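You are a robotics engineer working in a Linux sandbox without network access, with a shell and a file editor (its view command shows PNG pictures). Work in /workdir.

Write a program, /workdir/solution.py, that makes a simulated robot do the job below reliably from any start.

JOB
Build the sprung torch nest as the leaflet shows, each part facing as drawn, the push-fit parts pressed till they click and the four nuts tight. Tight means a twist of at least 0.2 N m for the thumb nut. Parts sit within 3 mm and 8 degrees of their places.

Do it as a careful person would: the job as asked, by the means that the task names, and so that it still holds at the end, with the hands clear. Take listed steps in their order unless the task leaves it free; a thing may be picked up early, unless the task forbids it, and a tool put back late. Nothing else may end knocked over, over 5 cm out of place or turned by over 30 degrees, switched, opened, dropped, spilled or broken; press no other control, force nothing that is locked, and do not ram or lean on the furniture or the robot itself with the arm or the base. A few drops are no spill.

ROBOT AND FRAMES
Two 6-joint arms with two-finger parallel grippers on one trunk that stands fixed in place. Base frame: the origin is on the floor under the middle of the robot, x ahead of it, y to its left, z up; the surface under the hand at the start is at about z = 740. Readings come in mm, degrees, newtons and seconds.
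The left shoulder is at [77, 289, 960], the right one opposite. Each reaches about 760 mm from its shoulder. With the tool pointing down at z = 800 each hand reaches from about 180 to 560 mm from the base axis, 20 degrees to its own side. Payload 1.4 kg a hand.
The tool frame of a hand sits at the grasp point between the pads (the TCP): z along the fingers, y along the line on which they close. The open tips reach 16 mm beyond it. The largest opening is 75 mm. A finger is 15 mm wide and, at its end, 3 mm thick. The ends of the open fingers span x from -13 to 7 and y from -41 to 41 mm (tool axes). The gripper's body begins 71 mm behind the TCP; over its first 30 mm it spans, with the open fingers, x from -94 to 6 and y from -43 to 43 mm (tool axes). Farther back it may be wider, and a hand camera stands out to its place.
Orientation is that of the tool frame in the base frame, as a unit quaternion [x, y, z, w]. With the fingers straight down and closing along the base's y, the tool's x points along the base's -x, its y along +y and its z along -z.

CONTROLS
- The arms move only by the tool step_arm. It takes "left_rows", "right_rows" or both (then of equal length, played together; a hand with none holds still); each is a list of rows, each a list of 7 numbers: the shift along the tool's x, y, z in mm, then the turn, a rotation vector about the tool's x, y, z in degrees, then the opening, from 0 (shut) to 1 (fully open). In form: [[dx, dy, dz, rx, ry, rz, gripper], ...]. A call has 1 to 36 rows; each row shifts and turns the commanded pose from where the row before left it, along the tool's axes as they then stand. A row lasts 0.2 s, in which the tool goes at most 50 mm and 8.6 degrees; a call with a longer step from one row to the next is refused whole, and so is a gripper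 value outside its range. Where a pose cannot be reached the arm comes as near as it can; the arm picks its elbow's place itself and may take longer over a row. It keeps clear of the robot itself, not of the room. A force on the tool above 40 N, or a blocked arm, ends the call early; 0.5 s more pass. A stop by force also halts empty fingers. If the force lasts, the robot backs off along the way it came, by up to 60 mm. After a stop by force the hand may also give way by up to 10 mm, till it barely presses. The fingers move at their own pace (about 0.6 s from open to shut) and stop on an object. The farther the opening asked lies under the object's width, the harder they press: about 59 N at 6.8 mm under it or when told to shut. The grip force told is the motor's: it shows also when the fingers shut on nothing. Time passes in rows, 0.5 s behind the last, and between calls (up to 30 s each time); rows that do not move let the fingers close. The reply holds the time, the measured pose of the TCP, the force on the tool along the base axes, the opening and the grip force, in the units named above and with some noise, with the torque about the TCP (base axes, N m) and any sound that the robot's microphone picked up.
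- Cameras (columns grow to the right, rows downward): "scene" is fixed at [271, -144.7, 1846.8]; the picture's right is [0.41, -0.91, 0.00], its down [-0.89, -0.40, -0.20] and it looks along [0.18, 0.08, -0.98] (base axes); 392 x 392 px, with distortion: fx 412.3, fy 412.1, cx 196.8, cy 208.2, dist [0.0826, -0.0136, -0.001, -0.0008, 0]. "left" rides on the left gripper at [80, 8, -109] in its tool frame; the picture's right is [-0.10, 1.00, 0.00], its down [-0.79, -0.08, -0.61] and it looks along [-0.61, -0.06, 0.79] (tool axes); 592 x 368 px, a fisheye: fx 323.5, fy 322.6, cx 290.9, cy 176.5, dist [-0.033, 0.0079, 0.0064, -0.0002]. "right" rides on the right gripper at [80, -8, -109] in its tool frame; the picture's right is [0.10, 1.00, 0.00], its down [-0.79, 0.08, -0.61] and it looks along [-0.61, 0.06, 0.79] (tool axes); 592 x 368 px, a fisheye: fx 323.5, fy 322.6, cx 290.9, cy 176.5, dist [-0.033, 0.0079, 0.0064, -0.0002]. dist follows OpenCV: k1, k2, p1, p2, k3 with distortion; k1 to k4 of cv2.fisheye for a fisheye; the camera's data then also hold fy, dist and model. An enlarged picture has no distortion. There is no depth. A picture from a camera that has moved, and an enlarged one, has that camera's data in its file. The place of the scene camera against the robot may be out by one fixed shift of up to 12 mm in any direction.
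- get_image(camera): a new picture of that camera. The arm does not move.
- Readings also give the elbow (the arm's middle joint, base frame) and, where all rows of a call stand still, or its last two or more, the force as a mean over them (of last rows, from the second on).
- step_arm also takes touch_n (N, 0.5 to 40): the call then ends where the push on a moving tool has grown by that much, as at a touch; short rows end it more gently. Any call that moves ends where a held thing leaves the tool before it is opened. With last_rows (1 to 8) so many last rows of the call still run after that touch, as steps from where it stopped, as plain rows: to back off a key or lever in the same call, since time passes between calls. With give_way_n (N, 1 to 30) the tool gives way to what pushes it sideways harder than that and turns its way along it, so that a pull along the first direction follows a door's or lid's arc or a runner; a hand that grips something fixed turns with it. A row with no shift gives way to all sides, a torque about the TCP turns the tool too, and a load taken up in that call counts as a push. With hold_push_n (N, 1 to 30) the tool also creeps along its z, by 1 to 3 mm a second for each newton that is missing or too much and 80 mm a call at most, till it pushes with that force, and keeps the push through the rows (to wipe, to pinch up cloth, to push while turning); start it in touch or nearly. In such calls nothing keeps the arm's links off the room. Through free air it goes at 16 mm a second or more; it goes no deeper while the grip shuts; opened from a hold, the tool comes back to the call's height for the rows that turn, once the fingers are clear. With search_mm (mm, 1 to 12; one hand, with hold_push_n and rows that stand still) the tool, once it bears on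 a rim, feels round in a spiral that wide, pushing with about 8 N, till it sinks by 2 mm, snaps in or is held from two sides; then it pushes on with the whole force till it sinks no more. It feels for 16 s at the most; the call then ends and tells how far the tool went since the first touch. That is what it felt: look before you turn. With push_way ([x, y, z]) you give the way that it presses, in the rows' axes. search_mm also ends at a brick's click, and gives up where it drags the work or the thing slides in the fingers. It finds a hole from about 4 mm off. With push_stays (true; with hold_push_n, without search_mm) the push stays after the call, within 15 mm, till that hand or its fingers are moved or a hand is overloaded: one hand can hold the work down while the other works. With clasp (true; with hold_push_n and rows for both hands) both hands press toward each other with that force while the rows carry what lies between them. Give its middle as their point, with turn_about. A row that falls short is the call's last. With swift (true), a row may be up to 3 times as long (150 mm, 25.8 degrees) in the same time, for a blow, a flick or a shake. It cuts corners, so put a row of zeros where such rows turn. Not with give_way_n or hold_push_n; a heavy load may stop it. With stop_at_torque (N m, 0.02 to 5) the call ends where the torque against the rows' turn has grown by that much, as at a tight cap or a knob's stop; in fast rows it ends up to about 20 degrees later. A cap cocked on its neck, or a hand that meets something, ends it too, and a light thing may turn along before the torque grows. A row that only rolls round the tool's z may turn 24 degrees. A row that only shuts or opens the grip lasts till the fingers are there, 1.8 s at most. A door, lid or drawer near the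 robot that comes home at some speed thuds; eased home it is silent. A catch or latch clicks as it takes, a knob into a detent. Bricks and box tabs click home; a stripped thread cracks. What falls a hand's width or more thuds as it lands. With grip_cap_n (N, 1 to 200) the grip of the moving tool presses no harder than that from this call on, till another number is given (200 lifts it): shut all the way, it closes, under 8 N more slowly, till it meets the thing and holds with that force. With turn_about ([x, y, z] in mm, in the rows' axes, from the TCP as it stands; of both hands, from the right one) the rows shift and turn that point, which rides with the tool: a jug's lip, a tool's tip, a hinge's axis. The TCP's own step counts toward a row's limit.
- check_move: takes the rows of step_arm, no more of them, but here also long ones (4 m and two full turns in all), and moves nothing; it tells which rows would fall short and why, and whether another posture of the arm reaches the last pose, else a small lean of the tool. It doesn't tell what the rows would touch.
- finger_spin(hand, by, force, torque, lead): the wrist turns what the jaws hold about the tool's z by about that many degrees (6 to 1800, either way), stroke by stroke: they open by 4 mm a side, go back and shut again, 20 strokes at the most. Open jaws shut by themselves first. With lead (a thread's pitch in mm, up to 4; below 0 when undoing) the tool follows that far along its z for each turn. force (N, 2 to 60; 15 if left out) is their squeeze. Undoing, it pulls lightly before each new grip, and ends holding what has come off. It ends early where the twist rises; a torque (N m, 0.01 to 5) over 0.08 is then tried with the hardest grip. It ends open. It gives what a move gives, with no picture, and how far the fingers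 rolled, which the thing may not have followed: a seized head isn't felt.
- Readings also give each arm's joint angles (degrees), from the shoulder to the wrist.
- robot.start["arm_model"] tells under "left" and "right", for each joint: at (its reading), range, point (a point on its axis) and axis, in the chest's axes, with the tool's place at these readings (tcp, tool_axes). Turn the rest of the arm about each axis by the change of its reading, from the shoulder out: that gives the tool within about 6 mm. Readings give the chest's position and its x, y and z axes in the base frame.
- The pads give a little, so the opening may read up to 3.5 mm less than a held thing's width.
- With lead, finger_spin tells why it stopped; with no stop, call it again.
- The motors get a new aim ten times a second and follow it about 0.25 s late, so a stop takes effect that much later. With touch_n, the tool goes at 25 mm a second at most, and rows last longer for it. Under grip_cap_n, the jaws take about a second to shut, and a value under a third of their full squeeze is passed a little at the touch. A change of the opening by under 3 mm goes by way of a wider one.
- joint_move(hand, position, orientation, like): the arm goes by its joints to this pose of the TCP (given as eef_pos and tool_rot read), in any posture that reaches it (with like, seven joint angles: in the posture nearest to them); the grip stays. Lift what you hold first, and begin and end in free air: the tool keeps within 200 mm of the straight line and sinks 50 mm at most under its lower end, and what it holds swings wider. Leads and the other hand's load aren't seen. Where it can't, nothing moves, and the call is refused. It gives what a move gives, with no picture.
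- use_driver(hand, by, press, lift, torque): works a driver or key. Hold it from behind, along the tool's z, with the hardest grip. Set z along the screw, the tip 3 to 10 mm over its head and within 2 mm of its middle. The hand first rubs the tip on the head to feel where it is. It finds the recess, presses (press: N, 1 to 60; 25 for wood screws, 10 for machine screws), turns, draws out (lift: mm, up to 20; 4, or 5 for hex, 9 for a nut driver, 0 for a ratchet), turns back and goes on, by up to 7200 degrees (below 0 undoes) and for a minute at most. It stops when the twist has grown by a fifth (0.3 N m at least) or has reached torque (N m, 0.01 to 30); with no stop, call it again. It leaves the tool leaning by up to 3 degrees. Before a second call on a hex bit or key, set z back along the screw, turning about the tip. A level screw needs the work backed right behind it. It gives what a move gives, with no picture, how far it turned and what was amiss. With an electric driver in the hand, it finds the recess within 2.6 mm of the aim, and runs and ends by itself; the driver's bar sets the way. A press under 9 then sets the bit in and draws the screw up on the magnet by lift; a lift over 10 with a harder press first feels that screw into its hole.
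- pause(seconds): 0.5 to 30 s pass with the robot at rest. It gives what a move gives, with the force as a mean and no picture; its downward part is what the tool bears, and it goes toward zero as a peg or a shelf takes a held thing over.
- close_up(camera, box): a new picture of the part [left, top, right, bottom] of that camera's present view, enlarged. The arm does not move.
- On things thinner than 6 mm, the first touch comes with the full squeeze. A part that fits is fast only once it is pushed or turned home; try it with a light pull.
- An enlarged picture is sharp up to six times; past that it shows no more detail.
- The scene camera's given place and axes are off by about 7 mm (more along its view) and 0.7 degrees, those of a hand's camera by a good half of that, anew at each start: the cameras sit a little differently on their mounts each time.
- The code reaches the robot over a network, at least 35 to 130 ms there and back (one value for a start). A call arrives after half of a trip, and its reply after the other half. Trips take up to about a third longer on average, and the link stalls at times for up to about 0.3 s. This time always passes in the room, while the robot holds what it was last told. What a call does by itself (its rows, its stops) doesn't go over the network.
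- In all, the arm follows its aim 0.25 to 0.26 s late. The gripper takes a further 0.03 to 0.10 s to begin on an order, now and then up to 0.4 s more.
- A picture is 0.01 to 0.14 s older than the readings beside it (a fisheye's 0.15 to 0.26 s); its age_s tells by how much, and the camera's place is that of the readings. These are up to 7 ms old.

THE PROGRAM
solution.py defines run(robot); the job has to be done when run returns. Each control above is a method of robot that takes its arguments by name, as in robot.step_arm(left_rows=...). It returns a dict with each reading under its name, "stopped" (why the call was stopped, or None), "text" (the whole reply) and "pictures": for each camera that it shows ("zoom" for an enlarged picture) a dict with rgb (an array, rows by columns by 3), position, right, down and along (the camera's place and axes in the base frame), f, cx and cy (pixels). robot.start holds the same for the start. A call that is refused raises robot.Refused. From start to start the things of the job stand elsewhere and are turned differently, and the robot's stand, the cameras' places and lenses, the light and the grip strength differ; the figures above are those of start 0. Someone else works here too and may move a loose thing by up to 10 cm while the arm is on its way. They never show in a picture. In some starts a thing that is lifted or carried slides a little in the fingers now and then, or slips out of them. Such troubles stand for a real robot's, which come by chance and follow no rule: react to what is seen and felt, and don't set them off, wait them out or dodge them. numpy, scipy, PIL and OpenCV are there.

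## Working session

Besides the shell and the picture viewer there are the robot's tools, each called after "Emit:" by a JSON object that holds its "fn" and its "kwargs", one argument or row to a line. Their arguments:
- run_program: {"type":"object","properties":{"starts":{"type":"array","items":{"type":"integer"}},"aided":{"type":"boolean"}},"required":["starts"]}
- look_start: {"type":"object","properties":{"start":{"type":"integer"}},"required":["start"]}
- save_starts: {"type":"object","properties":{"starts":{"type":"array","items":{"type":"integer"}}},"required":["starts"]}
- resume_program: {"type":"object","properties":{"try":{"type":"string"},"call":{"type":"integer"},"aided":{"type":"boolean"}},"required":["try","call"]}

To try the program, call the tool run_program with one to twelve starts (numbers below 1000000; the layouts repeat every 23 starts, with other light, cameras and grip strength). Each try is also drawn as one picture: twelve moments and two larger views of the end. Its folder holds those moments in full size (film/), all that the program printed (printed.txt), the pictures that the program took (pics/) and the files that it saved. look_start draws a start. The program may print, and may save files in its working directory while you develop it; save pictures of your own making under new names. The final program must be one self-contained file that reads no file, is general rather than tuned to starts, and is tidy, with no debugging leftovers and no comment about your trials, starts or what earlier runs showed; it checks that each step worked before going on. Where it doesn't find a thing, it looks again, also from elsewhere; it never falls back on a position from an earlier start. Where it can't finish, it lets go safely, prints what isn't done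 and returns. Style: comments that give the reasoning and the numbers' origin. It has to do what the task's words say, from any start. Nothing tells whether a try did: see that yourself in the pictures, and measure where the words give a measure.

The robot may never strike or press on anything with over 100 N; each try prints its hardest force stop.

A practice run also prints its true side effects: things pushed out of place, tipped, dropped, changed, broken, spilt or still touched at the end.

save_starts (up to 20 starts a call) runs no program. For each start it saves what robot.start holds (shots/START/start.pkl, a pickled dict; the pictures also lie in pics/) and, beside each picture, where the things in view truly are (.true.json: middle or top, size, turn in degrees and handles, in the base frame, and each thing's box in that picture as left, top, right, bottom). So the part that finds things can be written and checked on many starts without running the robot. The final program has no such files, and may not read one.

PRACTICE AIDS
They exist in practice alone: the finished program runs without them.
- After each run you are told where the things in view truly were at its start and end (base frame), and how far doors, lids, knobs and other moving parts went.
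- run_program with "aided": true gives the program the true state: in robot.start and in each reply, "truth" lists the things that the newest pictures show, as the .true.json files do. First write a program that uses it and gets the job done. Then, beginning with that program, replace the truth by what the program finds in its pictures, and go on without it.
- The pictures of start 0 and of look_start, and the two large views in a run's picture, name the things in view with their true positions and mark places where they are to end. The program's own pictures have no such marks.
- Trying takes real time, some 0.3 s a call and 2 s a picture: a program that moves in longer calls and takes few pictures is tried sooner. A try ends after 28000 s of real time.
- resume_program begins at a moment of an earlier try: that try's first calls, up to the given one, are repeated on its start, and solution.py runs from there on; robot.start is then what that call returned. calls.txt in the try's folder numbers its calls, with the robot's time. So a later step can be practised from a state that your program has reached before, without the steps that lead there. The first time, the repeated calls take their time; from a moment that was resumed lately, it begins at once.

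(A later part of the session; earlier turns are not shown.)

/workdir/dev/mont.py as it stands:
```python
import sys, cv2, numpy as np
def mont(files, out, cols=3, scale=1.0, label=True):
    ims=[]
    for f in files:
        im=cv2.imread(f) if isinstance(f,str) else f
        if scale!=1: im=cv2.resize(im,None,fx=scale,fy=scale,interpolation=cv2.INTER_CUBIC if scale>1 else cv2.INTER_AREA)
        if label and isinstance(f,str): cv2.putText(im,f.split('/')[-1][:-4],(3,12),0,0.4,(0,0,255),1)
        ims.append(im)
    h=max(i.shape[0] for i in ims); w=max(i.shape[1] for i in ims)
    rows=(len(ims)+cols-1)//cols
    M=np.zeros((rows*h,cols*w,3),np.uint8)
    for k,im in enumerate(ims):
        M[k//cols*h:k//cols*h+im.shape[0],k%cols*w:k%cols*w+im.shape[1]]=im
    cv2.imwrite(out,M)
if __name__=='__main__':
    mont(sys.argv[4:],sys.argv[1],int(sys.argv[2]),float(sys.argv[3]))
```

```bash
cd /workdir; cat src/80_work.py src/90_run.py
```

```text
# ---------------------------------------------------------------- picking and fitting

class Fitting:
    """Brings the part in the hand onto its seat. The fits have about half a millimetre of play, less than
    any one move of these arms is good for, so the hand looks, feels for the mouth and looks again."""

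    def __init__(self, job, leg):
        self.job, self.arm, self.end, self.kind = job, leg.arm, leg.end, job.held.kind

    def tool_at(self, height):
        return self.job.belief.base() @ shifted(self.end, UP * height) @ inv(self.job.grip)

    def point(self):
        return (self.arm.tool() @ self.job.grip)[:3, 3]

    def offset(self):
        return inv(self.end) @ inv(self.job.belief.base()) @ self.arm.tool() @ self.job.grip

    def miss(self):
        """How far the part is aside from the mouth, clear above it, and askew."""
        off = self.offset()
        return norm(off[:2, 3]), off[2, 3] - self.kind.depth, math.degrees(norm(unturn(off)))

    def look(self, touching=True):
        job, depth = self.job, self.kind.depth
        _, job.grip = job.eyes.sight(self.arm, apply(self.end, [(0, 0, depth), (0, 0, max(0, depth - 20))]), job.held, job.grip, touching)
        log('  seen', mmdeg(self.offset()), 'clear', round(self.miss()[1], 1), ['snap'] * self.arm.clicked)  #D
        return self.miss()

    def rests(self, clear):
        """The part lies on the mouth, which tells its distance from the camera better than its size does."""
        arm, job = self.arm, self.job
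        ray = unit(self.point() - arm.camera()[:3, 3])
        step = (np.clip(clear, -1.0, 0.0) - clear) * ray[2] / (ray[2] ** 2 + 0.1)
        job.grip = inv(arm.tool()) @ shifted(arm.tool() @ job.grip, step * ray)
        log('  rests', round(step, 1))  #D

    def enter(self):
        arm, depth = self.arm, self.kind.depth
        self.job.go(arm, self.tool_at(depth + 12))
        arm.clicked, last, pecks = False, "hover", 0
        for _ in range(18):
            aside, clear, askew = self.look(last != "hover")
            if last != "hover" and (arm.clicked or aside < min(6, depth / 2) and clear < -min(5.5, 0.7 * depth)):
                return
            if last == "peck" and (aside < 1.2 and clear < 2 or aside < 4 and clear < -1.2):    # caught in the chamfer, perhaps
                log('  harder')  #D
                arm.follow(arm.line(shifted(arm.tool(), -UP * min(7, depth + clear)), 1.5), force=-7 * UP)
                last = "push"
                continue
            if last != "hover" and aside < 8 and -2 < clear < 7 and self.kind is not PLATE:
                self.rests(clear)
                aside, clear, askew = self.miss()
            if aside > 7 or askew > 2.2 or not -3 < clear < 16:
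                if clear < 4:
                    arm.glide(arm.line(shifted(arm.tool(), UP * (7 - clear)), 3))
                arm.glide(arm.line(self.tool_at(depth + 8), 2))
                last = "hover"
            else:
                log('  peck')  #D
                arm.peck(self.point(), (self.tool_at(depth) @ self.job.grip)[:3, 3], (3, 2, 4)[pecks % 3], 4)
                last, pecks = "peck", pecks + 1
        raise Trouble(f"the {self.kind.name} does not go on")

    def lower(self):
        arm = self.arm
        if not arm.clicked:
            arm.follow(arm.line(self.tool_at(-1), 4 if self.kind.depth > 20 else 2), force=-3 * UP)
            log('  down', mmdeg(self.offset()), arm.reply[arm.side + '_wrist_force'], ['snap'] * arm.clicked)  #D

    def lower_plate(self):
        """The bushes' chamfers take up only 1.5 mm, so the holes are centred on the posts before the plate rests."""
        arm, corners = self.arm, np.c_[POSTS, np.zeros(4)]
        arm.glide(arm.line(self.tool_at(8), 3))
        for _ in range(5):
            self.look()
            worst = np.linalg.norm((apply(self.offset(), corners) - corners)[:, :2], axis=1).max()
            log('  worst %.1f' % worst)  #D
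            if worst < 1.1:
                break
            arm.trim(self.tool_at(7), self.point())
        down = np.linalg.solve(arm.rates(self.point())[:, arm.FINE], -UP)
        arm.creep(np.outer(np.linspace(0, self.offset()[2, 3] + 2, 12), down), np.r_[np.zeros(8), np.linspace(0, arm.weight, 4)])

    def press(self, forces):
        arm = self.arm
        for force in forces:
            try:
                if arm.clicked or not arm.press(self.point(), force):
                    return
            except Stopped:             # the jolt as a part goes home can trip the force limit
                log('  jolt')  #D
            log('  pressed', force, mmdeg(self.offset()), arm.reply[arm.side + '_wrist_force'], ['snap'] * arm.clicked)  #D

    def wriggle(self):
        """Pressed alone, a bush locks on the rim of a hole that is off centre. Turned to and fro, it pushes the plate into line."""
        arm = self.arm
        for force in (7, 10, 13):
            if self.offset()[2, 3] < 2.5:
                return
            arm.ease()
            P, T = pose(self.point()), arm.tool()
            swings = [shifted(P @ pose(yaw=7 * math.sin(k * math.pi / 4)) @ inv(P) @ T, -UP * k / 6) for k in range(1, 25)]
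            arm.press(self.point(), force)
            arm.follow(np.clip(arm.joints(np.array(swings)), Links.LOW, Links.HIGH), force=-force * UP)
            arm.ease()
            arm.follow([arm.q] * 3, force=-3 * UP)
            log('  wriggled', force, mmdeg(self.offset()), arm.reply[arm.side + '_wrist_force'])  #D

    def click(self):
        """Presses till the part clicks. If it doesn't, the fingertips may bear on the socket, so they take hold higher."""
        arm, job = self.arm, self.job
        for again in range(3):
            if again:
                log('  regrip')  #D
                arm.ease()
                part = arm.tool() @ job.grip
                arm.set_opening(arm.width + 1.5 + 2 * Bench.PLAY_RELEASE)
                arm.glide(arm.line(shifted(arm.tool(), UP * 3), 1))
                arm.set_opening(0)
                job.grip = inv(arm.tool()) @ part
            self.press((7, 11, 15, 19, 23))
            if arm.clicked:
                return


class Job:
    # The nut's twist as read in N m. The joints' friction shows as up to 0.23 of it, so 0.5 leaves more than the 0.2 asked.
    # A weak grip slips before that, but not below FIRM.
    TIGHT, FIRM = 0.5, 0.38

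    def __init__(self, robot):
        self.robot, self.belief = robot, Belief()
        self.arms = [Arm(robot, side, self.belief) for side in ("left", "right")]
        self.bench = Bench(self.arms, self.belief)
        self.eyes = Eyes(robot, self.arms, self.bench, self.go)
        self.busy = self.arms[0]            # the arm that moved last
        self.held = self.grip = None        # the thing in that hand, and its pose in the tool's frame

    def go(self, arm, goal, opening=None):
        """Takes one hand to goal over the things on the bench, once the other is out of the way."""
        for other in self.arms:
            if other is not arm and norm(other.tool()[:3, 3] - parking(other.side)[:3, 3]) > 40:
                self.busy = other
                other.glide(self.bench.route(other, parking(other.side), other.opening))
        self.busy, opening = arm, arm.opening if opening is None else opening
        path = self.bench.route(arm, goal, arm.width if self.held else max(opening, arm.width), self.held, self.grip)
        arm.glide(path, opening)

    def approach(self, thing, seat):
        """Looks at a thing from above the grasp that the plan gives, till plan and picture agree."""
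        kind, bench = thing.kind, self.bench
        if (kind is TUBE or not thing.looked_at and bench.hardship(thing) > 10) and not self.eyes.inspect(thing):
            raise Missing(f"the {kind.name} is not where it was seen")
        for _ in range(4):
            leg = bench.plan(thing, seat)
            arm, before, known = leg.arm, thing.T, thing.looked_at
            log('leg', kind.name, arm.side, 'last' if leg.last else leg.end[:2, 3], describe(arm, thing.T @ leg.grasp), describe(arm, (self.belief.base() if leg.last else np.eye(4)) @ leg.end @ leg.grasp))  #D
            hover = leg.above(thing, bench.HOVER + (0 if known else 8), 8)
            if arm.miss(hover) > 16:
                self.go(arm, hover, min(arm.FULL, leg.opening + 14))
            # From so near, the tube may have only white walls behind it; it has just been measured anyway.
            if not self.eyes.locate(arm, thing) and kind is not TUBE:
                raise Missing(f"the {kind.name} is not where it was seen")
            moved = inv(before) @ thing.T
            if norm(moved[:3, 3]) < 10 and abs(yaw_of(moved)) < 15 and (known or not kind.faced):
                break
        return leg

    def pick(self, thing, leg):
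        arm, kind, goal = leg.arm, thing.kind, leg.above(thing, 0, 0)
        self.busy = arm
        arm.glide(arm.line(leg.above(thing, 12, 7), 8), leg.opening)
        arm.glide(arm.line(goal, 3))
        log('  at grasp', mmdeg(inv(goal) @ arm.tool()), (arm.tool() - goal)[:3, 3])  #D
        if arm.miss(goal) > 2.2:
            arm.glide(arm.line(leg.above(thing, 4, 5), 4))
            arm.glide(arm.line(goal, 1.5))
            log('  at grasp', mmdeg(inv(goal) @ arm.tool()), (arm.tool() - goal)[:3, 3])  #D
        if kind is PLATE:               # its socket's wall is only 6 mm high, so the tips go right down beside it
            arm.follow(arm.line(shifted(goal, -3 * UP), 1), force=-2 * UP)
            log('  at grasp', mmdeg(inv(goal) @ arm.tool()), (arm.tool() - goal)[:3, 3])  #D
        arm.grasp(leg.width, kind.name)
        self.held, self.grip = thing, inv(arm.tool()) @ thing.T @ pose(yaw=leg.skew)
        self.grip[1, 3] = inv(leg.grasp)[1, 3]          # the pads have centred it
        if kind is PLATE:
            arm.weight, arm.burden = PLATE_WEIGHT, self.grip[:3, 3]
            arm.ease()

    def release(self, T, fitted=False):
        arm, thing, self.held = self.busy, self.held, None
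        thing.fitted, thing.T, arm.weight = fitted, T, 0.0
        arm.ease()
        arm.set_opening(arm.FULL if thing.kind is TUBE else arm.width + 1.5 + 2 * self.bench.PLAY_RELEASE)

    def put_down(self, end):
        arm, thing = self.busy, self.held
        self.go(arm, shifted(end @ inv(self.grip), UP * 14))
        grip = self.eyes.in_hand(arm, thing, self.grip)
        self.grip = self.grip if grip is None else grip
        arm.follow(arm.line(shifted(end @ inv(self.grip), -UP * 4), 3), force=-(3 + arm.weight) * UP)
        T = arm.tool() @ self.grip
        log('  put down', mmdeg(inv(end) @ T))  #D
        self.release(pose(T[:3, 3], yaw=yaw_of(T)))

    def fit(self, leg, seat):
        arm, thing, kind, fitting = leg.arm, self.held, self.held.kind, Fitting(self, leg)
        fitting.enter()
        if kind is PLATE:
            fitting.lower_plate()
        else:
            fitting.lower()
        if kind.clicks:
            fitting.click()
        elif kind is BUSH:
            fitting.wriggle()
            fitting.press((7, 12))
        log('  SEATED', kind.name, mmdeg(fitting.offset()), ['snap'] * arm.clicked)  #D
        self.release(seat.copy(), fitted=True)
        arm.glide(arm.line(shifted(arm.tool(), UP * 14), 7), arm.opening + 8)
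        self.check(arm, thing)

    def check(self, arm, thing):
        """Makes sure that a part which has just been let go is home. If not, it counts as loose again."""
        kind, seat, clicked = thing.kind, thing.T, arm.clicked
        off = self.eyes.examine(arm, thing)
        if clicked and kind is TUBE:    # its boss doesn't set its facing, as the sockets do for the boxes
            thing.T, thing.fitted = self.bench.where(thing), False
            turned = yaw_of(inv(self.belief.base()) @ thing.T) if self.eyes.inspect(thing) else 0
            log('  turned', turned)  #D
            if abs(turned) > 6:
                raise Trouble(f"the tube's slot is {turned:.0f} degrees off the front")
            thing.T, thing.fitted = seat, True
        if clicked:
            return
        if off is None:
            self.bench.things.remove(thing)
            raise Missing(f"the {kind.name} is not on its seat")
        # A push fit that looks home without a click is taken out and pressed in once more.
        if off[2, 3] > 3 or kind.clicks and not thing.retaken:
            thing.T, thing.fitted, thing.retaken = self.bench.where(thing) @ pose(off[:3, 3]), False, True
            raise Trouble(f"the {kind.name} stands {off[2, 3]:.1f} mm above its seat" + kind.clicks * " and has not clicked")

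    def screw(self, nut):
        """Runs a nut down and tightens it. Few posts are in reach of an upright hand, so the wrist's own
        spin won't do: the leaning hand swings round the post instead."""
        arm, tilt, headings = self.bench.plan_strokes(nut)
        opening, span, firm = NUT.widths[0] + 2 * self.bench.PLAY_TURN, headings[0] - headings[-1], 0

        def tools():
            return np.array([self.bench.where(nut) @ grasp(3.5, h, tilt) for h in headings])

        def twist():
            lever = (arm.tool() - self.bench.where(nut))[:3, 3] / 1000
            return arm.reply[arm.side + "_moment"][2] + np.cross(lever, arm.reply[arm.side + "_wrist_force"])[2]

        def measure():
            off = self.eyes.examine(arm, nut)
            if off is None:
                self.bench.things.remove(nut)
                raise Missing("the thumb nut is not on its post")
            nut.T[2, 3] += 0.6 * off[2, 3]      # a picture errs by up to 1.7 mm, so the count of turns keeps a say

        log('strokes', arm.side, tilt, headings[0], headings[-1])  #D
        self.go(arm, shifted(tools()[0], UP * 16), opening)
        for stroke in range(int(4500 / span)):          # six turns bring it down
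            if stroke % 4 == 0:
                measure()
                arm.glide(arm.line(tools()[0], 3))
            arm.grasp(NUT.widths[0], NUT.name)
            # Within a turn of the bush, the twist is read every 15 degrees.
            path, most, near = arm.joints(tools()), 0.0, nut.T[2, 3] < NUT_HOME + 1.5
            for part in np.array_split(path[1:], len(path) // 2 if near else 1):
                arm.follow(part, force=-2 * UP)
                most = max(most, twist())
                log('  twist %.2f' % twist(), stroke, round(nut.T[2, 3], 1), arm.width, arm.reply[arm.side + '_wrist_force'], arm.reply[arm.side + '_moment'])  #D
                if most > self.TIGHT:
                    break
            arm.ease()
            arm.set_opening(opening)
            nut.T[2, 3] = max(NUT_HOME, nut.T[2, 3] - PITCH * span / 360)
            firm = firm + 1 if most > self.FIRM else 0
            if most > self.TIGHT or firm == 3:
                break
            arm.glide(arm.joints(tools())[-2::-1])
        else:
            raise Trouble("the thumb nut does not come tight")
        arm.glide(arm.line(shifted(arm.tool(), UP * 16), 8))
        measure()
        if nut.T[2, 3] > NUT_HOME + 1.8:
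            raise Trouble("the thumb nut is stiff before it meets its bush")
        nut.tight = True

    def carry(self, thing, seat):
        leg = self.approach(thing, seat)
        self.pick(thing, leg)
        if leg.last:
            self.fit(leg, seat)
        else:
            self.put_down(leg.end)

    def done(self, kind, seat):
        thing = self.bench.seated(kind, seat)
        return thing is not None and (thing.tight or kind is not NUT)

    def install(self, kind, seat):
        """Fits one part, in as many carries as it takes. After any trouble it is taken anew."""
        troubles = 0
        for _ in range(20):
            try:
                if self.bench.seated(kind, seat):
                    self.screw(self.bench.seated(kind, seat))
                elif mover := self.bench.in_the_way():
                    self.carry(mover, None)
                else:
                    self.carry(self.bench.easiest(kind, seat), seat)
            except Trouble as trouble:
                print(f"Trouble with the {kind.name}: {trouble}")
                if STATE.get('strict'): raise  #D
                troubles += 1
                self.recover(search=isinstance(trouble, Missing))
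            if self.done(kind, seat):
                return
            if troubles == 7:
                break
        raise Trouble(f"many tries did not fit the {kind.name}")

    def clear_hand(self):
        """Empties the busy hand without dropping anything, and lifts it. True if it had lost its part."""
        arm, thing = self.busy, self.held
        arm.ease()
        lost = thing is not None and arm.width < 0.6 * np.nanmin(thing.kind.widths)
        if lost:
            self.bench.things.remove(thing)
            self.held, arm.weight = None, 0.0
        elif thing:
            self.put_down(self.bench.refuge(arm, thing, self.grip))
        elif arm.opening == 0:
            arm.set_opening(arm.width + 1.5 + 2 * self.bench.PLAY_RELEASE)
        self.go(arm, parking(arm.side))
        return lost

    def recover(self, search):
        for _ in range(3):
            try:
                if self.clear_hand() or search:
                    search = True
                    self.eyes.survey_again()
                return
            except Trouble as trouble:
                print(f"Trouble while clearing up: {trouble}")

    def left_to_do(self):
        return [kind.name for kind in LEAFLET for seat in kind.seats if not self.done(kind, seat)]
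# ---------------------------------------------------------------- the job

def run(robot):
    job = Job(robot)
    try:
        job.eyes.survey()
        for kind in LEAFLET:
            for seat in kind.seats:
                job.install(kind, seat)
    except (Trouble, robot.Refused) as trouble:
        print(f"Cannot go on: {trouble}")
    job.recover(search=False)
    left = job.left_to_do()
    print("Not done: " + ", ".join(left) if left else "The nest is built.")
```

```bash
cd /workdir; cat src/20_shape.py src/25_parts.py
```

```text
# ---------------------------------------------------------------- shapes

class Shape:
    """A rigid thing as convex solids, which hide and obstruct, and the edges that a picture shows.
    An edge's tone says whether its inner side is brighter (1), darker (-1) or either (0)."""
    STEP = 0.4                      # mm between edge points, one pixel of a hand camera at the fingers

    def __init__(self):
        self.solids, self.skins, self.sides = [], [], []    # planes and surface points of each solid; flanks
        self.edges = np.zeros((0, 11))          # point, direction, inward, tone, weight
        self.prisms = []                        # x, y, half length, half width, rounding, top

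    def hull(self, points):
        points = np.array(points, float)
        self.solids.append(np.unique(np.round(ConvexHull(points).equations, 5), axis=0))
        if len(points) <= 8:                    # a fisheye bends long edges, so corners alone won't do
            points = np.vstack([np.linspace(a, b, 7) for a, b in itertools.combinations(points, 2)])
        self.skins.append(points)
        return self

    def block(self, x0, x1, y0, y1, z0, z1):
        self.prisms.append(((x0 + x1) / 2, (y0 + y1) / 2, (x1 - x0) / 2, (y1 - y0) / 2, 0, z1))
        return self.hull(list(itertools.product((x0, x1), (y0, y1), (z0, z1))))

    def drum(self, r, z0, z1, x=0.0, y=0.0, weight=1.0):
        a = np.arange(16) * math.pi / 8
        if weight:
            self.sides.append((x, y, r, z0, z1, weight))
        self.prisms.append((x, y, 0, 0, r, z1))
        return self.hull([(x + r * c, y + r * s, z) for c, s in zip(np.cos(a), np.sin(a)) for z in (z0, z1)])

    def sleeve(self, inner, outer, top, weight=1.0):
        """A hollow drum, made of twelve staves."""
        for a in np.arange(12) * math.pi / 6:
            self.hull([(r * math.cos(b), r * math.sin(b), z) for r in (inner + 0.8, outer)
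                       for b in (a - 0.01, a + 0.54) for z in (0, top)])
        self.sides.append((0, 0, outer, 0, top, weight))
        self.prisms.append((0, 0, 0, 0, outer, top))
        return self

    def _add(self, P, D, N, tone, weight):
        rest = np.tile([tone, weight], (len(P), 1))
        self.edges = np.vstack([self.edges, np.c_[P, np.broadcast_to(D, P.shape), np.broadcast_to(N, P.shape), rest]])
        return self

    def line(self, a, b, inward=(0, 0, 0), tone=0, weight=1.0, trim=1.0):
        a, b = np.array(a, float), np.array(b, float)
        s = np.arange(trim, norm(b - a) - trim, self.STEP)[:, None]
        return self._add(a + s * unit(b - a), unit(b - a), inward, tone, weight)

    def loop(self, xy, z, tone=0, weight=1.0, trim=1.0, inward=None):
        """A level outline through corners given anticlockwise."""
        for a, b in zip(xy, xy[1:] + xy[:1]):
            self.line((*a, z), (*b, z), inward or unit(np.array([a[1] - b[1], b[0] - a[0], 0.0])), tone, weight, trim)
        return self

    def circle(self, r, z, x=0.0, y=0.0, tone=0, weight=1.0):
        a = np.linspace(0, 2 * math.pi, int(2 * math.pi * r / self.STEP), endpoint=False)
        out = np.c_[np.cos(a), np.sin(a), 0 * a]
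        return self._add([x, y, z] + r * out, np.cross(UP, out), -out, tone, weight)

    def roller(self, r, x, z, y0, y1, weight=1.0):
        """A drum that lies along y, with the rims of both its ends."""
        a = np.linspace(0, 2 * math.pi, 64, endpoint=False)
        out = np.c_[np.cos(a), 0 * a, np.sin(a)]
        for y in (y0, y1):
            self._add([x, y, z] + r * out, np.cross([0, 1, 0], out), -out, 0, weight)
        self.prisms.append((x, (y0 + y1) / 2, r, (y1 - y0) / 2, 0, z + r))
        return self.hull(np.vstack([[x, y, z] + r * out[::4] for y in (y0, y1)]))

    def casing(self, hx, hy, top):
        """A box with all its edges; highlights blur those of its top."""
        self.block(-hx, hx, -hy, hy, 0, top).loop(rect(hx, hy), top, trim=1.5, weight=0.6)
        for x, y in rect(hx, hy):
            self.line((x, y, 0), (x, y, top), trim=1.5)
        return self.loop(rect(hx, hy), 0, trim=1.5)

    def join(self, other, z):
        """Adds another shape, raised by z."""
        self.solids += [np.c_[planes[:, :3], planes[:, 3] - z * planes[:, 2]] for planes in other.solids]
        self.skins += [skin + UP * z for skin in other.skins]
        self.sides += [(x, y, r, z0 + z, z1 + z, weight) for x, y, r, z0, z1, weight in other.sides]
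        self.prisms += [(*prism[:5], prism[5] + z) for prism in other.prisms]
        self.edges = np.vstack([self.edges, other.edges + np.eye(11)[2] * z])
        return self

    def outline(self, eye):
        """All edges as seen from eye: the fixed ones and the flanks of the drums."""
        rows = [self.edges]
        for x, y, r, z0, z1, weight in self.sides:
            d = math.hypot(eye[0] - x, eye[1] - y)
            if d > 1.2 * r:
                z = np.arange(z0 + 0.8, z1 - 0.8, self.STEP)
                for side in (-1, 1):
                    a = math.atan2(eye[1] - y, eye[0] - x) + side * math.acos(r / d)
                    c, s = math.cos(a), math.sin(a)
                    flank = np.tile([x + r * c, y + r * s, 0, 0, 0, 1, -c, -s, 0, 0, weight], (len(z), 1))
                    flank[:, 2] = z
                    rows.append(flank)
        return np.vstack(rows)

    def hides(self, eye, P, grow=-0.25):
        """Which points lie behind this shape, made larger by grow, as seen from eye."""
        out = np.zeros(len(P), bool)
        for planes in self.solids:
            start = planes[:, :3] @ eye + planes[:, 3] - grow
            rate = (P - eye) @ planes[:, :3].T
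            t = -start / np.where(np.abs(rate) < 1e-9, 1e-9, rate)
            enter = np.where(rate < 0, t, 0).max(1)
            leave = np.where(rate >= 0, t, 1).min(1)
            out |= enter < np.minimum(leave, 1)
        return out


def rect(hx, hy, x=0.0, y=0.0):
    return [(x - hx, y - hy), (x + hx, y - hy), (x + hx, y + hy), (x - hx, y + hy)]


def gripper_shape(width):
    """The hand in the tool frame, as the hand cameras show it. A finger has a straight edge at
    x = 7 and a sloping back, and thickens from 2.5 mm at its tip to 24 mm at its root."""
    g = Shape()
    for s in (-1, 1):
        def at(x, thick, z):
            return x, s * (width / 2 + thick), z

        def level(z, back, thick):
            return [at(x, t, z) for x in (7, back) for t in (0, thick)]
        g.hull(level(16, -6.5, 2.5) + level(-12, -29.5, 7.3))
        g.hull(level(-12, -29.5, 7.3) + level(-48, -60, 22.2) + level(-64, -92, 24))
        g.line(at(7, 2.5, 15), at(7, 7.3, -12), (0, -s, 0), -1).line(at(7, 7.3, -12), at(7, 22.2, -48), (0, -s, 0), -1)
        g.line(at(-7, 0, 15), at(-48.6, 1.9, -35), (1, 0, 0), -1)
        g.line(at(7, 0.5, 16), at(-6, 0, 16), (0, 0, -1), -1, 3, trim=0.5)
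        g.line(at(7, 1.2, -5), at(7, 4.2, -55), weight=0.3)
    half = max(46, width / 2 + 24)
    return g.block(-94, 7, -half, half, -100, -58)


def hand_points(width, side):
    """Points on the hand's outside in the tool frame, to keep it off things."""
    P = []
    for z in np.r_[16:-12:-4, -12:-65:-6.5]:
        back = np.interp(z, (-64, -48, -12, 16), (-92, -60, -29.5, -6.5))
        thick = np.interp(z, (-64, -48, -12, 16), (24, 22.2, 7.3, 2.5))
        P += [(x, s * (width / 2 + t), z) for x in np.linspace(7, back, 3 + int(-back / 12)) for s in (-1, 1)
              for t in np.linspace(0, thick, 2 + int(thick / 10))]
    across = np.linspace(-43, 43, 13)                       # the body, as the task gives it
    P += [(x, y, -71) for x in np.linspace(-94, 6, 9) for y in across]
    P += [(x, y, z) for x in (-94, 6) for y in across for z in (-81, -91, -101)]
    P += [(50 * math.cos(a) - 44, 50 * math.sin(a), z) for a in np.arange(12) * math.pi / 6 for z in range(-120, -290, -32)]
    # The camera is a box of 20 by 20 by 24 mm behind its lens, on a thin strut.
    y = 8 if side == "left" else -8
    P += [(80 + 0.79 * up + 0.61 * back, y + aside, 0.61 * up - 0.79 * back - 109) for up in (-10, 0, 10) for aside in (-11, 0, 11) for back in (0, 12, 24)]
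    P += [(x, y + aside, -113) for x in range(6, 80, 8) for aside in (-6, 6)]
    return np.array(P, np.float32)
# ---------------------------------------------------------------- the kit

# Sizes in mm, measured on enlarged pictures of the parts. A part's frame lies in the middle of its
# underside, with the nest's axes: x to the right as seen from the front label, y to the back.
DECK, POST_TOP, PIN_TOP, POCKET_TOP = 17.7, 78.0, 29.7, 24.65
POSTS, PINS = rect(86, 34), [(-52, 0), (52, 0)]
SPRING_LENGTH, PLATE_THICKNESS, TUBE_TOP = 30.0, 8.0, 112.0
PLATE_WEIGHT = 4.3                  # N: 160 cubic cm of aluminium; the other parts weigh too little to matter


def socket(s, hx, hy, floor, top):
    """Adds a bright oblong wall that stands on a dark floor."""
    s.block(-hx, hx, -hy, hy, floor, top).loop(rect(hx, hy), top, weight=1.5)
    for x, y in rect(hx, hy):
        s.line((x, y, floor), (x, y, top))
    return s.loop(rect(hx, hy), floor, tone=1, inward=(0, 0, 1))


def base_shape():
    outline = rect(109.7, 51.7)             # 220 by 104 with rounded edges, on feet
    s = Shape().block(-109.7, 109.7, -51.7, 51.7, 1.7, DECK - 0.4).loop(outline, DECK - 0.4, trim=3)
    s.loop(outline, 1.7, tone=-1, inward=(0, 0, 1), trim=3, weight=0.5)
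    for x, y in outline:
        s.line((x, y, 1.7), (x, y, DECK), trim=2, weight=0.5)
    for x, y in POSTS:                      # the thread begins at 59.5
        s.drum(4, DECK, 60, x, y).drum(3.85, 60, POST_TOP - 2.5, x, y, weight=0.5).circle(2.96, POST_TOP, x, y, weight=3)
        s.circle(4, DECK, x, y).circle(3.9, 59.5, x, y, weight=2)
    for x, y in PINS:
        s.drum(3, DECK, PIN_TOP - 1.2, x, y).circle(2.2, PIN_TOP, x, y).circle(3, DECK, x, y)
    return socket(s, 17.27, 10.32, DECK, POCKET_TOP)


def plate_shape():
    t = PLATE_THICKNESS
    s = Shape().block(-100, -22, -48, 48, 0, t).block(22, 100, -48, 48, 0, t).block(-22, 22, -26, 26, 0, t)
    half = [(-100, -48), (-22, -48), (-22, -26), (22, -26), (22, -48), (100, -48)]
    rim = half + [(-x, -y) for x, y in half]
    s.loop(rim, t, trim=3, weight=0.7).loop(rim, 0, trim=3, weight=0.5)
    for x, y in POSTS:
        s.circle(6.3, t, x, y, weight=0.5)
    for x, r, top in ((-52, 16.64, 21), (52, 22.45, 15.05)):
        s.drum(r, t, top - 1.6, x).circle(r - 0.8, top, x, tone=1).circle(r, t, x, tone=1)
    return socket(s, 16.8, 23.35, t, 13.95)


def switch_shape():
    s = Shape().casing(14, 7, 18).roller(3.12, 11, 26, -3, 3, weight=2)
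    return s.block(-14, 9, -2.5, 2.5, 21.5, 22.6).loop(rect(11.5, 2.5, -2.5), 22.6)


def sensor_shape():
    return Shape().casing(13.5, 20.3, 16.8).roller(4.8, 0, 11.5, -28.7, -20.3).circle(1.87, 17.6, -8.95, -15.2, weight=2)


def buffer_shape():
    return Shape().drum(9, 0.6, 23.8).circle(8, 25, weight=0.7).circle(9, 1).circle(3.2, 25, weight=2)


def spring_shape():
    s = Shape().drum(9.5, 0, SPRING_LENGTH, weight=0.3).circle(9.5, 0.3)
    return s.circle(9.45, SPRING_LENGTH).circle(4.8, SPRING_LENGTH, weight=2)


def bush_shape():
    s = Shape().drum(11, 8, 15.2).drum(5.95, 1.2, 8, weight=0.5)
    return s.circle(10.5, 16).circle(11, 8).circle(4.22, 15.55).circle(4.8, 0, weight=0.5)


def nut_shape():
    s = Shape().drum(13.2, 6, 14.3).drum(8, 0.3, 5.4)
    return s.circle(12.46, 15).circle(12.9, 5.4).circle(8, 0).circle(4.36, 15, weight=2)


def ring_shape():
    return Shape().sleeve(22.6, 28, 18).circle(28, 18).circle(28, 0).circle(24.47, 18).circle(22.8, 1.4, weight=0.5)


def tube_shape():
    return Shape().sleeve(17.6, 20.9, TUBE_TOP, weight=0.5).circle(20.9, TUBE_TOP).circle(20.9, 0).circle(17.6, TUBE_TOP)


# The first eleven tilts suit any carry. The others go with a grasp high up on the part, which only
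# fetches it from far out or from behind the nest, where a degree decides whether the camera clears.
TILTS = np.array([-10, 0, 10, 18, 25, 30, 35, 40, 45, 50, 53, 35, 38, 41, 44, 47, 50, 52, 54, 56, 60, 70, 80])
FETCH = np.arange(len(TILTS))[:, None] > 10
HEADINGS = np.arange(0, 360, 10)
PINCH = np.array([2.0, 0, 13])          # this point of the tool lies on a held part's axis


def grasp(low, heading, tilt):
    """The tool's pose in a part's frame, with the lowest corner of a fingertip at the height low."""
    R = attitude(heading, tilt)
    drop = -((np.array([[7, 0, 16], [-6.5, 0, 16]]) - PINCH) @ R.T)[:, 2].min()
    return pose(UP * (low + drop) - R @ PINCH, R)


class Kind:
    """A sort of part.
    hue: its colour's direction from the bench's in degrees (see likeness), None for white.
    spots, level: where the leaflet puts it, in the base's frame.
    depth: how far above that level it first meets its post or socket.
    width: between the pads; one number for a round part, else two, for a grasp across its x and its y.
    lows: how far the fingertips stay above its underside, to clear the socket's rim, and when fetching.
    faced: whether the leaflet says which way it faces."""

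    def __init__(self, name, shape, hue, spots, level, depth, width, lows, faced=False, clicks=False):
        self.name, self.shape, self.hue, self.depth = name, shape, hue, depth
        self.faced, self.clicks = faced, clicks
        self.seats = [pose((x, y, level)) for x, y in spots]
        self.round = np.isscalar(width)
        self.widths = np.array([width if self.round else np.nan if h % 90 else width[int(h % 180 == 0)] for h in HEADINGS], float)
        self.grasps = np.array([[grasp(lows[int(fetch)], h, t) for h in HEADINGS] for t, fetch in zip(TILTS, FETCH[:, 0])])
        skin = np.vstack(shape.skins)
        self.radius, self.height = np.hypot(skin[:, 0], skin[:, 1]).max(), skin[:, 2].max()


MIDDLE, RESTING = [(0, 0)], DECK + SPRING_LENGTH
UPPER_DECK = RESTING + PLATE_THICKNESS
BASE, NEST = base_shape(), base_shape().join(plate_shape(), RESTING)
SWITCH = Kind("limit switch", switch_shape(), -155, MIDDLE, DECK, POCKET_TOP - DECK, (28, 14), (11, 12.5), faced=True, clicks=True)
BUFFER = Kind("stop buffer", buffer_shape(), -50, PINS, DECK, PIN_TOP - DECK, 18, (8, 17), clicks=True)
RED = Kind("red spring", spring_shape(), 0, [p for p in POSTS if p[0] < 0], DECK, POST_TOP - DECK, 19, (10, 22))
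BLUE = Kind("blue spring", spring_shape(), 115, [p for p in POSTS if p[0] > 0], DECK, POST_TOP - DECK, 19, (10, 22))
PLATE = Kind("plate", plate_shape(), None, MIDDLE, RESTING, POST_TOP - RESTING, (33.4, 47), (8.3, 8.3), faced=True)
BUSH = Kind("guide bush", bush_shape(), None, POSTS, RESTING, POST_TOP - RESTING, 22, (10.3, 11.5))
NUT = Kind("thumb nut", nut_shape(), -73, POSTS, POST_TOP - 6, 6, 26, (6, 9.5))       # as it sits before the thread takes it
SENSOR = Kind("sensor", sensor_shape(), -83, MIDDLE, UPPER_DECK, 6, (27, 49), (10.5, 12), faced=True, clicks=True)
SENSOR.grasps[:, HEADINGS % 180 == 0, 1, 3] -= 4.2         # lengthwise, one pad bears on the connector's end
RING = Kind("ring", ring_shape(), 174, [(52, 0)], UPPER_DECK, 7, 56, (8, 12), clicks=True)
# Held at half height, the tube's foot shows in the picture.
TUBE = Kind("tube", tube_shape(), None, [(-52, 0)], UPPER_DECK, 13, 42, (52, 80), faced=True, clicks=True)
LEAFLET = [SWITCH, BUFFER, RED, BLUE, PLATE, BUSH, NUT, SENSOR, RING, TUBE]      # the order of its steps
NUT_HOME, PITCH = RESTING + 16, 1.25         # the nut ends on its bush; M8 thread
```

```bash
cd /workdir; cat src/30_view.py; cat dev/harness.py dev/core.py dev/build.py dev/full.py dev/data.py dev/ed.py
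```

```text
# ---------------------------------------------------------------- pictures and pose fitting

class View:
    """One picture with its lens. Points are in the camera's frame: x right, y down, z along."""
    BARE = 323.5                    # focal length of a hand camera's own picture, from the task

    def __init__(self, pic):
        self.focal = np.array([pic["f"], pic.get("fy", pic["f"])])
        self.centre = np.array([pic["cx"], pic["cy"]])
        self.model, self.dist = pic.get("model"), pic.get("dist")
        self.given = pose(pic["position"], Rotation.from_matrix(np.c_[pic["right"], pic["down"], pic["along"]]).as_matrix())
        self.rgb = cv2.GaussianBlur(pic["rgb"].astype(np.float32), (0, 0), 0.7)
        self.size = np.array(self.rgb.shape[1::-1])
        # Brightness and two colour differences. Colour counts for more, as shadows leave it alone.
        mix = np.array([[0.3, 0.5, 0.2], [1.2, -1.2, 0], [0, -1.2, 1.2]], np.float32)
        self.tint = cv2.transform(self.rgb, mix)

    def pixel(self, Y):
        if self.model == "fisheye":
            r = np.maximum(np.hypot(Y[..., 0], Y[..., 1]), 1e-9)
            a = np.arctan2(r, Y[..., 2])
            xy = Y[..., :2] * (a * np.polyval([*self.dist[::-1], 1], a * a) / r)[..., None]
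        else:
            xy = Y[..., :2] / np.maximum(Y[..., 2:], 1e-3)
            if self.dist is not None:
                k1, k2, p1, p2, k3 = self.dist
                x, y, r2 = xy[..., 0], xy[..., 1], (xy ** 2).sum(-1)
                s = np.polyval([k3, k2, k1, 1], np.minimum(r2, 2))
                xy = np.stack([x * s + 2 * p1 * x * y + p2 * (r2 + 2 * x * x),
                               y * s + p1 * (r2 + 2 * y * y) + 2 * p2 * x * y], -1)
        return xy * self.focal + self.centre

    def ray(self, u):
        """Unit rays of pixels: the lens law undone by iteration."""
        want = (np.asarray(u, float) - self.centre) / self.focal
        xy = want.copy()
        for _ in range(8):
            if self.model == "fisheye":
                a = np.linalg.norm(xy, axis=-1, keepdims=True)
                Y = np.concatenate([xy * np.sinc(a / math.pi), np.cos(a)], -1)
            else:
                Y = np.concatenate([xy, np.ones_like(xy[..., :1])], -1)
            xy = xy + want - (self.pixel(Y) - self.centre) / self.focal
        return unit(Y)

    def inside(self, u, margin=2):
        return ((u >= margin) & (u <= self.size - 1 - margin)).all(-1)

    @staticmethod
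    def sample(image, u):
        flat = u.reshape(-1, 2).astype(np.float32)
        rows = np.vstack([flat, np.zeros((-len(flat) % 512, 2), np.float32)]).reshape(-1, 512, 2)
        out = cv2.remap(image, rows, None, cv2.INTER_LINEAR, borderMode=cv2.BORDER_REPLICATE)
        return out.reshape(-1, *image.shape[2:])[:len(flat)].reshape(*u.shape[:-1], *image.shape[2:])

    def silhouette(self, shape, T, grow=0):
        """The pixels that a shape at pose T covers, made wider by grow pixels."""
        mask = np.zeros(self.rgb.shape[:2], np.uint8)
        for skin in shape.skins:
            Y = apply(T, skin)
            Y = Y[unit(Y)[:, 2] > 0.05]
            if len(Y) > 2:
                cv2.fillConvexPoly(mask, cv2.convexHull(np.round(self.pixel(Y)).astype(np.int32)), 1)
        return cv2.dilate(mask, np.ones((2 * grow + 1,) * 2, np.uint8)) > 0

    def trace(self, shape, T, cover=(), most=500):
        """The visible edge points of a shape at pose T: points, pixels, inward normals, tones, weights.
        cover lists the (shape, pose) of things that may stand in front; they get 1.5 mm of margin."""
        eye = inv(T)[:3, 3]
        E = shape.outline(eye)
        Y = apply(T, E[:, :3])
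        keep = (Y[:, 2] > 20) & self.inside(self.pixel(Y), 3)
        E = E[keep][::max(1, keep.sum() // (2 * most))]
        E = E[~shape.hides(eye, E[:, :3])]
        for other, To in cover:
            E = E[~other.hides(inv(To)[:3, 3], apply(inv(To) @ T, E[:, :3]), 1.5)]
        u = self.pixel(apply(T, E[:, :3]))
        along = self.pixel(apply(T, E[:, :3] + 0.1 * E[:, 3:6])) - u
        n = unit(along)[:, ::-1] * [1, -1]
        n *= np.where(((self.pixel(apply(T, E[:, :3] + 0.1 * E[:, 6:9])) - u) * n).sum(1) < 0, -1, 1)[:, None]
        # An edge seen end on crowds its points together: they count by the length that shows.
        length = np.linalg.norm(along, axis=1)
        weight = E[:, 10] * np.minimum(1, length / max(np.median(length), 1e-9)) if len(E) else length
        return E[:, :3], u, n, E[:, 9], weight

    def contrast(self, u, n, tone, steps):
        """Strength of an edge at each of these steps along each normal, in grey levels a pixel."""
        at = u[:, None] + steps[:, None] * n[:, None]
        slope = (self.sample(self.tint, at + 0.75 * n[:, None]) - self.sample(self.tint, at - 0.75 * n[:, None])) / 1.5
        return np.linalg.norm(slope, axis=-1) * (slope[..., 0] * tone[:, None] >= 0)


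class Fit:
    """A fitted pose in the camera's frame, the share of the edges that were found where it puts
    them, and the information matrix of a nudge in the shape's own frame."""

    def __init__(self, T, share=0.0, info=None):
        self.T, self.share, self.info = T, share, np.zeros((6, 6)) if info is None else info


def refine(views, shape, T, slack, cover=(), reach=4.0, prior=None):
    """Moves a shape till its edges lie on those of the pictures, all from one camera place.
    slack: expected error of the prior pose, three mm and three degrees in the shape's frame.
    reach: how far from the edges T may be, in pixels of the bare camera."""
    prior = T if prior is None else prior
    hold = np.diag(1 / np.r_[slack[:3], np.radians(slack[3:])] ** 2)
    fit = Fit(T)
    for far in [reach * k for k in (1, 0.7, 0.45, 0.3, 0.2) if reach * k > 1] + [1.0, 0.7, 0.7]:
        rows = []
        for view in views:
            P, u, n, tone, weight = view.trace(shape, T, cover)
            if len(P) < 8:
                continue
            zoom = view.focal[0] / View.BARE
            span = max(2.0, far * zoom)
            steps = np.arange(-span - 0.5, span + 0.6, 0.5)
            g = view.contrast(u, n, tone, steps)
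            # The strongest peak wins, with a leaning to near ones; a parabola gives its exact place.
            peak = (g[:, 1:-1] >= g[:, :-2]) & (g[:, 1:-1] > g[:, 2:])
            vote = np.sqrt(g[:, 1:-1]) * peak * np.exp(-0.7 * (steps[1:-1] / span) ** 2)
            k, i = vote.argmax(1) + 1, np.arange(len(g))
            lo, mid, hi = g[i, k - 1], g[i, k], g[i, k + 1]
            s = steps[k] + 0.25 * (lo - hi) / np.minimum(lo - 2 * mid + hi, -1e-6)
            seen = np.clip((mid - 1.5) / 4, 0, 1) * (vote.max(1) > 0)      # grain reaches about 1.5
            Y = apply(T, P)
            pull = np.stack([((view.pixel(Y + 0.01 * T[:3, a]) - u) * n).sum(1) / 0.01 for a in range(3)], 1)
            # Points of one picture err together, so a whole picture counts as some 40 of them.
            sigma = 0.25 + 0.09 * zoom
            rows.append((np.c_[pull, np.cross(P, pull)] / sigma, s * (seen > 0) / sigma, seen, weight,
                         weight * min(1, 40 / weight.sum()), np.full(len(s), max(1.2, 0.3 * span / sigma))))
        if not rows:
            return Fit(T)
        A, r, seen, weight, count, scale = (np.concatenate(c) for c in zip(*rows))
        off, x = six(inv(prior) @ T), np.zeros(6)
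        for _ in range(4):
            w = count * seen / (1 + ((r - A @ x) / scale) ** 2) ** 2
            info = A.T @ (A * w[:, None])
            x = np.linalg.solve(info + hold, A.T @ (w * r) - hold @ off)
        T = T @ nudge(x)
        fit = Fit(T, float((weight * np.minimum(1, 2 * seen) * (np.abs(r - A @ x) < 2.2)).sum() / weight.sum()), info)
    return fit


def slide(view, shape, T, span, cover=(), best=1, scored=False, steps=28):
    """Finds a shape up to span pixels from where T puts it: its outline is slid over the picture.
    Gives the best few poses, each T swung about the camera."""
    _, u, n, tone, weight = view.trace(shape, T, cover, 5 * steps)
    if len(u) < 8:
        return [(T, 0.0) if scored else T]
    step = max(1.0, span / steps)
    soft = cv2.GaussianBlur(view.tint, (0, 0), 0.6 * step)
    grid = np.arange(-span, span + 0.1, step)
    d = np.stack(np.meshgrid(grid, grid), -1)
    at = u + d[:, :, None]
    slope = view.sample(soft, at + step * n) - view.sample(soft, at - step * n)
    g = np.linalg.norm(slope, axis=-1) * (slope[..., 0] * tone >= 0)
    score = ((g / (g + 15)) * view.inside(at) * weight).sum(-1).astype(np.float32)
    tops = np.argwhere(score >= cv2.dilate(score, np.ones((5, 5))))
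    tops = sorted(tops, key=lambda k: -score[tuple(k)])[:best]
    mid = view.ray(u.mean(0))
    poses = [pose(R=turn(np.cross(mid, view.ray(u.mean(0) + d[tuple(k)])))) @ T for k in tops]
    return [(S, score[tuple(k)] / weight.sum()) for S, k in zip(poses, tops)] if scored else poses


def find_near(view, shape, T, slack, cover):
    """The best fit of a large thing within some millimetres of T. Long parallel edges let a fit
    stick to the wrong ones, so it starts from more and more places till the match is good."""
    fits = []
    for step, good in ((0, 0.6), (3.5, 0.42), (8, 0)):
        starts = [T @ pose((x, y, 0)) for x, y in rect(step, step)] if step else [T]
        starts += slide(view, shape, T, 14 + 3 * step, cover)
        fits += [refine([view], shape, S, slack, cover, 10, T) for S in starts]
        fit = max(fits, key=lambda f: f.share - 0.004 * norm((f.T - T)[:3, 3]))
        if fit.share > good:
            break
    return fit
from core import *
import core,time,io,traceback
class Spy:
    def __init__(s,robot,n=0): s.r=robot; s.start=robot.start; s.n=n; s.last=robot.start; s.f=open('texts.txt','w',buffering=1)
    def __getattr__(s,k):
        def call(**a):
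            s.n+=1; r=getattr(s.r,k)(**a); s.last=r; core.STATE['t']=r.get('time',core.STATE['t']); core.STATE['n']=s.n
            s.f.write('#%d %s %s\n%s\n'%(s.n,k,{x:(len(v) if x.endswith('rows') else v) for x,v in a.items()},r['text'])); return r
        return call
GLOB={id(k):('k',i) for i,k in enumerate(LEAFLET)}; GLOB.update({id(k.shape):('s',i) for i,k in enumerate(LEAFLET)})
def save(job,name):
    class P(pickle.Pickler):
        def persistent_id(s,o): return ('r',0) if isinstance(o,Spy) else GLOB.get(id(o))
    with open('ck_%04d_%s.pkl'%(job.robot.n,name.replace(' ','_')),'wb') as f: P(f).dump(job)
def load(path,robot):
    class U(pickle.Unpickler):
        def persistent_load(s,p): return robot if p[0]=='r' else LEAFLET[p[1]] if p[0]=='k' else LEAFLET[p[1]].shape
    return U(open(path,'rb')).load()
def begin(robot,resume=None):
    sys.stdout=open('out.txt','w',buffering=1); core.STATE['show']=True
    if resume:
        f=glob.glob('/workdir/runs/%s/ck_%04d_*.pkl'%resume)[0]; job=load(f,Spy(robot,resume[1])); fresh=Job.__new__(Job)
        for a in job.arms:
            for k,v in dict(weight=0.0,burden=np.zeros(3),clicked=False).items(): a.__dict__.setdefault(k,v)
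        job.bench.__dict__.setdefault('sorted_out',True); job.__dict__.setdefault('busy',job.arms[1])
        for t in job.bench.things:
            t.__dict__.setdefault('retaken',False); t.__dict__.setdefault('put_by',0); t.__dict__.setdefault('tight',False)
            if hasattr(t,'host'): t.fitted=t.host is not None; del t.host
        return job
    return Job(Spy(robot))
def todo(job):
    for kind in LEAFLET:
        for seat in kind.seats:
            t=job.bench.seated(kind,seat)
            if t is None or kind is NUT and not t.tight: yield kind,seat
def truth(job,*names):
    r=job.robot.get_image(camera='scene')
    return [(t['name'],t['centre'],t['yaw'],t.get('tilt')) for t in r.get('truth',[]) if any(n in t['name'] for n in names)]
import glob,os,pickle,sys
_d=os.path.dirname(os.path.abspath(__file__))
for _f in sorted(glob.glob(_d+'/../src/*.py')):
    exec(compile(open(_f).read(),_f,'exec'))
from mont import mont
np.set_printoptions(precision=2,suppress=True,linewidth=170)
def draw(view,items,scale=1,crop=None,flip=True):
    im=np.clip(view.rgb[:,:,::-1],0,255).astype(np.uint8).copy()
    if scale!=1: im=cv2.resize(im,None,fx=scale,fy=scale,interpolation=cv2.INTER_CUBIC)
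    for it in items:
        sh,T=it[:2]; cover=it[2] if len(it)>2 else ()
        _,u,n,_,_=view.trace(sh,T,cover,300)
        for x,y in np.round((u+.5)*scale-.5).astype(int): im[y,x]=(255,0,255)
    return im[::-1,::-1].copy() if flip else im
import time as _time
STATE=dict(t=0,n=0,k=0,show=False,t0=_time.time())
def log(*a): print('[%d %.0fs r%.0f c%.0f]'%(STATE['n'],STATE['t'],_time.time()-STATE['t0'],_time.process_time()),*a)
def mmdeg(T): x=six(T); return np.r_[x[:3],np.degrees(x[3:])].round(1)
def describe(arm,T):
    z=T[:3,2]; y=T[:3,1]; h=math.degrees(math.atan2(-y[0],y[1])); t=math.degrees(math.atan2(z[0]*math.cos(math.radians(h))+z[1]*math.sin(math.radians(h)),-z[2]))
    return '(%.0f,%.0f) h%.0f t%.0f q%s'%(T[0,3],T[1,3],h,t,np.degrees(arm.joints(T[None])[0]).round().astype(int))
def show(name,view,items,data=None):
    if not STATE['show']: return
    os.makedirs('dbg',exist_ok=True); base='dbg/%04d_%s'%(STATE['n'],name)
    cv2.imwrite(base+'.jpg',draw(view,items),[1,85])
    if data is not None: pickle.dump(data,open(base+'.pkl','wb'))
def spy(job,tw):
    if not STATE.get('spy') or tw<0.14: return ''
    r=job.robot.get_image(camera='scene'); 
    return [(t['centre'],t['yaw']) for t in r.get('truth',[]) if 'nut' in t['name'] and t['centre'][2]>790 or 'base' in t['name']]
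import glob
head='''"""Builds the sprung torch nest.

The hand cameras find the kit, and edge models of the parts give their poses. The arms' readings are some
millimetres and degrees off, so the nest base, a known shape on a level bench, serves to calibrate them.
Each part is carried to its seat (by way of a free spot if it has to be turned or to change hands), measured
in the fingers against the nest, felt into its mouth and pressed home. The nuts are turned by strokes
till the twist rises. Lengths are in mm, forces in N.
"""
'''
parts=[''.join(l for l in open(f) if not l.rstrip().endswith('#D')).strip('\n') for f in sorted(glob.glob('/workdir/src/*.py'))]
open('/workdir/final.py','w').write(head+'\n\n\n'.join(parts)+'\n')
import sys; sys.path.insert(0,'/workdir/dev')
from harness import *
def run(robot):
    job=begin(robot)
    try:
        job.eyes.survey(); save(job,'survey')
        for kind,seat in todo(job): job.install(kind,seat); save(job,kind.name)
    except Exception: traceback.print_exc(file=sys.stdout)
    try: job.recover(False)
    except Exception: traceback.print_exc(file=sys.stdout)
    log('END',job.left_to_do())
from core import *
import json
def pictures(run):
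    d='/workdir/runs/%s/'%run
    calls=[l.split() for l in open(d+'texts.txt') if l.startswith('#')]
    ns=[int(c[0][1:]) for c in calls if c[1] in('get_image','close_up')]
    fs=[f for f in sorted(glob.glob(d+'pics/*.png'),key=lambda f:int(os.path.basename(f).split('_')[0])) if not os.path.basename(f).startswith('000')]
    assert len(ns)==len(fs),(len(ns),len(fs))
    return dict(zip(ns,fs))
def view(f):
    p=json.load(open(f[:-4]+'.json')); p['rgb']=cv2.imread(f)[:,:,::-1]; return View(p)
KIND={k.name:k for k in LEAFLET}
def sights(run):
    P=pictures(run); out=[]
    for f in sorted(glob.glob('/workdir/runs/%s/dbg/*_sight.pkl'%run)):
        n=int(os.path.basename(f)[:4]); s=pickle.load(open(f,'rb')); h=f.replace('_sight','_hand')
        h=pickle.load(open(h,'rb')) if os.path.exists(h) else None
        out.append(dict(run=run,n=n,whole=view(P[n-1]),zoom=view(P[n]),B=s['T'],hand=h,s=s))
    return out
def cover_of(d,held=True):
    h=d['hand']; return [(gripper_shape(h['width']),inv(h['mount']))]+([(KIND[h['kind']].shape,h['T'])] if held else [])
def sub(f,a,b,n=1):
    f='/workdir/src/'+f if '/' not in f else f
    s=open(f).read(); assert s.count(a)>=1,(f,a); open(f,'w').write(s.replace(a,b) if n==0 else s.replace(a,b,n))
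def between(f,a,b,new):
    f='/workdir/src/'+f if '/' not in f else f
    s=open(f).read(); i=s.index(a); j=s.index(b,i) if b else len(s); open(f,'w').write(s[:i]+new+s[j:])
```

```bash
cd /workdir; cp -r src src_bak5; ls runs/041_start25/dbg | grep -E "05[67]"; ls runs/041_start28/dbg | grep -E "08[01]"; ls runs/041_start31/dbg | grep -E "06[34]"; python3 dev/mont.py v/a.png 3 1 runs/041_start25/dbg/0579_examine.jpg runs/041_start28/dbg/0813_examine.jpg runs/041_start31/dbg/0640_examine.jpg; grep -h "examine thumb" runs/041_start*/out.txt | awk '{print $8}' | sort -n | uniq -c | head -40
```

```text
0579_examine.jpg
0579_examine.pkl
0579_sight.jpg
0579_sight.pkl
0579_sightz.jpg
1056_hand.jpg
1056_hand.pkl
1056_sight.jpg
1056_sight.pkl
1056_sightz.jpg
0080_hand.jpg
0080_hand.pkl
0080_sight.jpg
0080_sight.pkl
0080_sightz.jpg
0813_examine.jpg
0813_examine.pkl
0813_sight.jpg
0813_sight.pkl
0813_sightz.jpg
0640_examine.jpg
0640_examine.pkl
0640_sight.jpg
0640_sight.pkl
0640_sightz.jpg
      1 0.33
      1 0.37
      1 0.38
      1 0.42
      1 0.44
      1 0.48
      1 0.83
      2 0.85
      1 0.86
      1 0.87
      2 0.88
      3 0.89
      6 0.9
      7 0.91
     10 0.92
     13 0.93
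     13 0.94
     11 0.95
      6 0.96
      7 0.97
      8 0.98
      2 0.99
```

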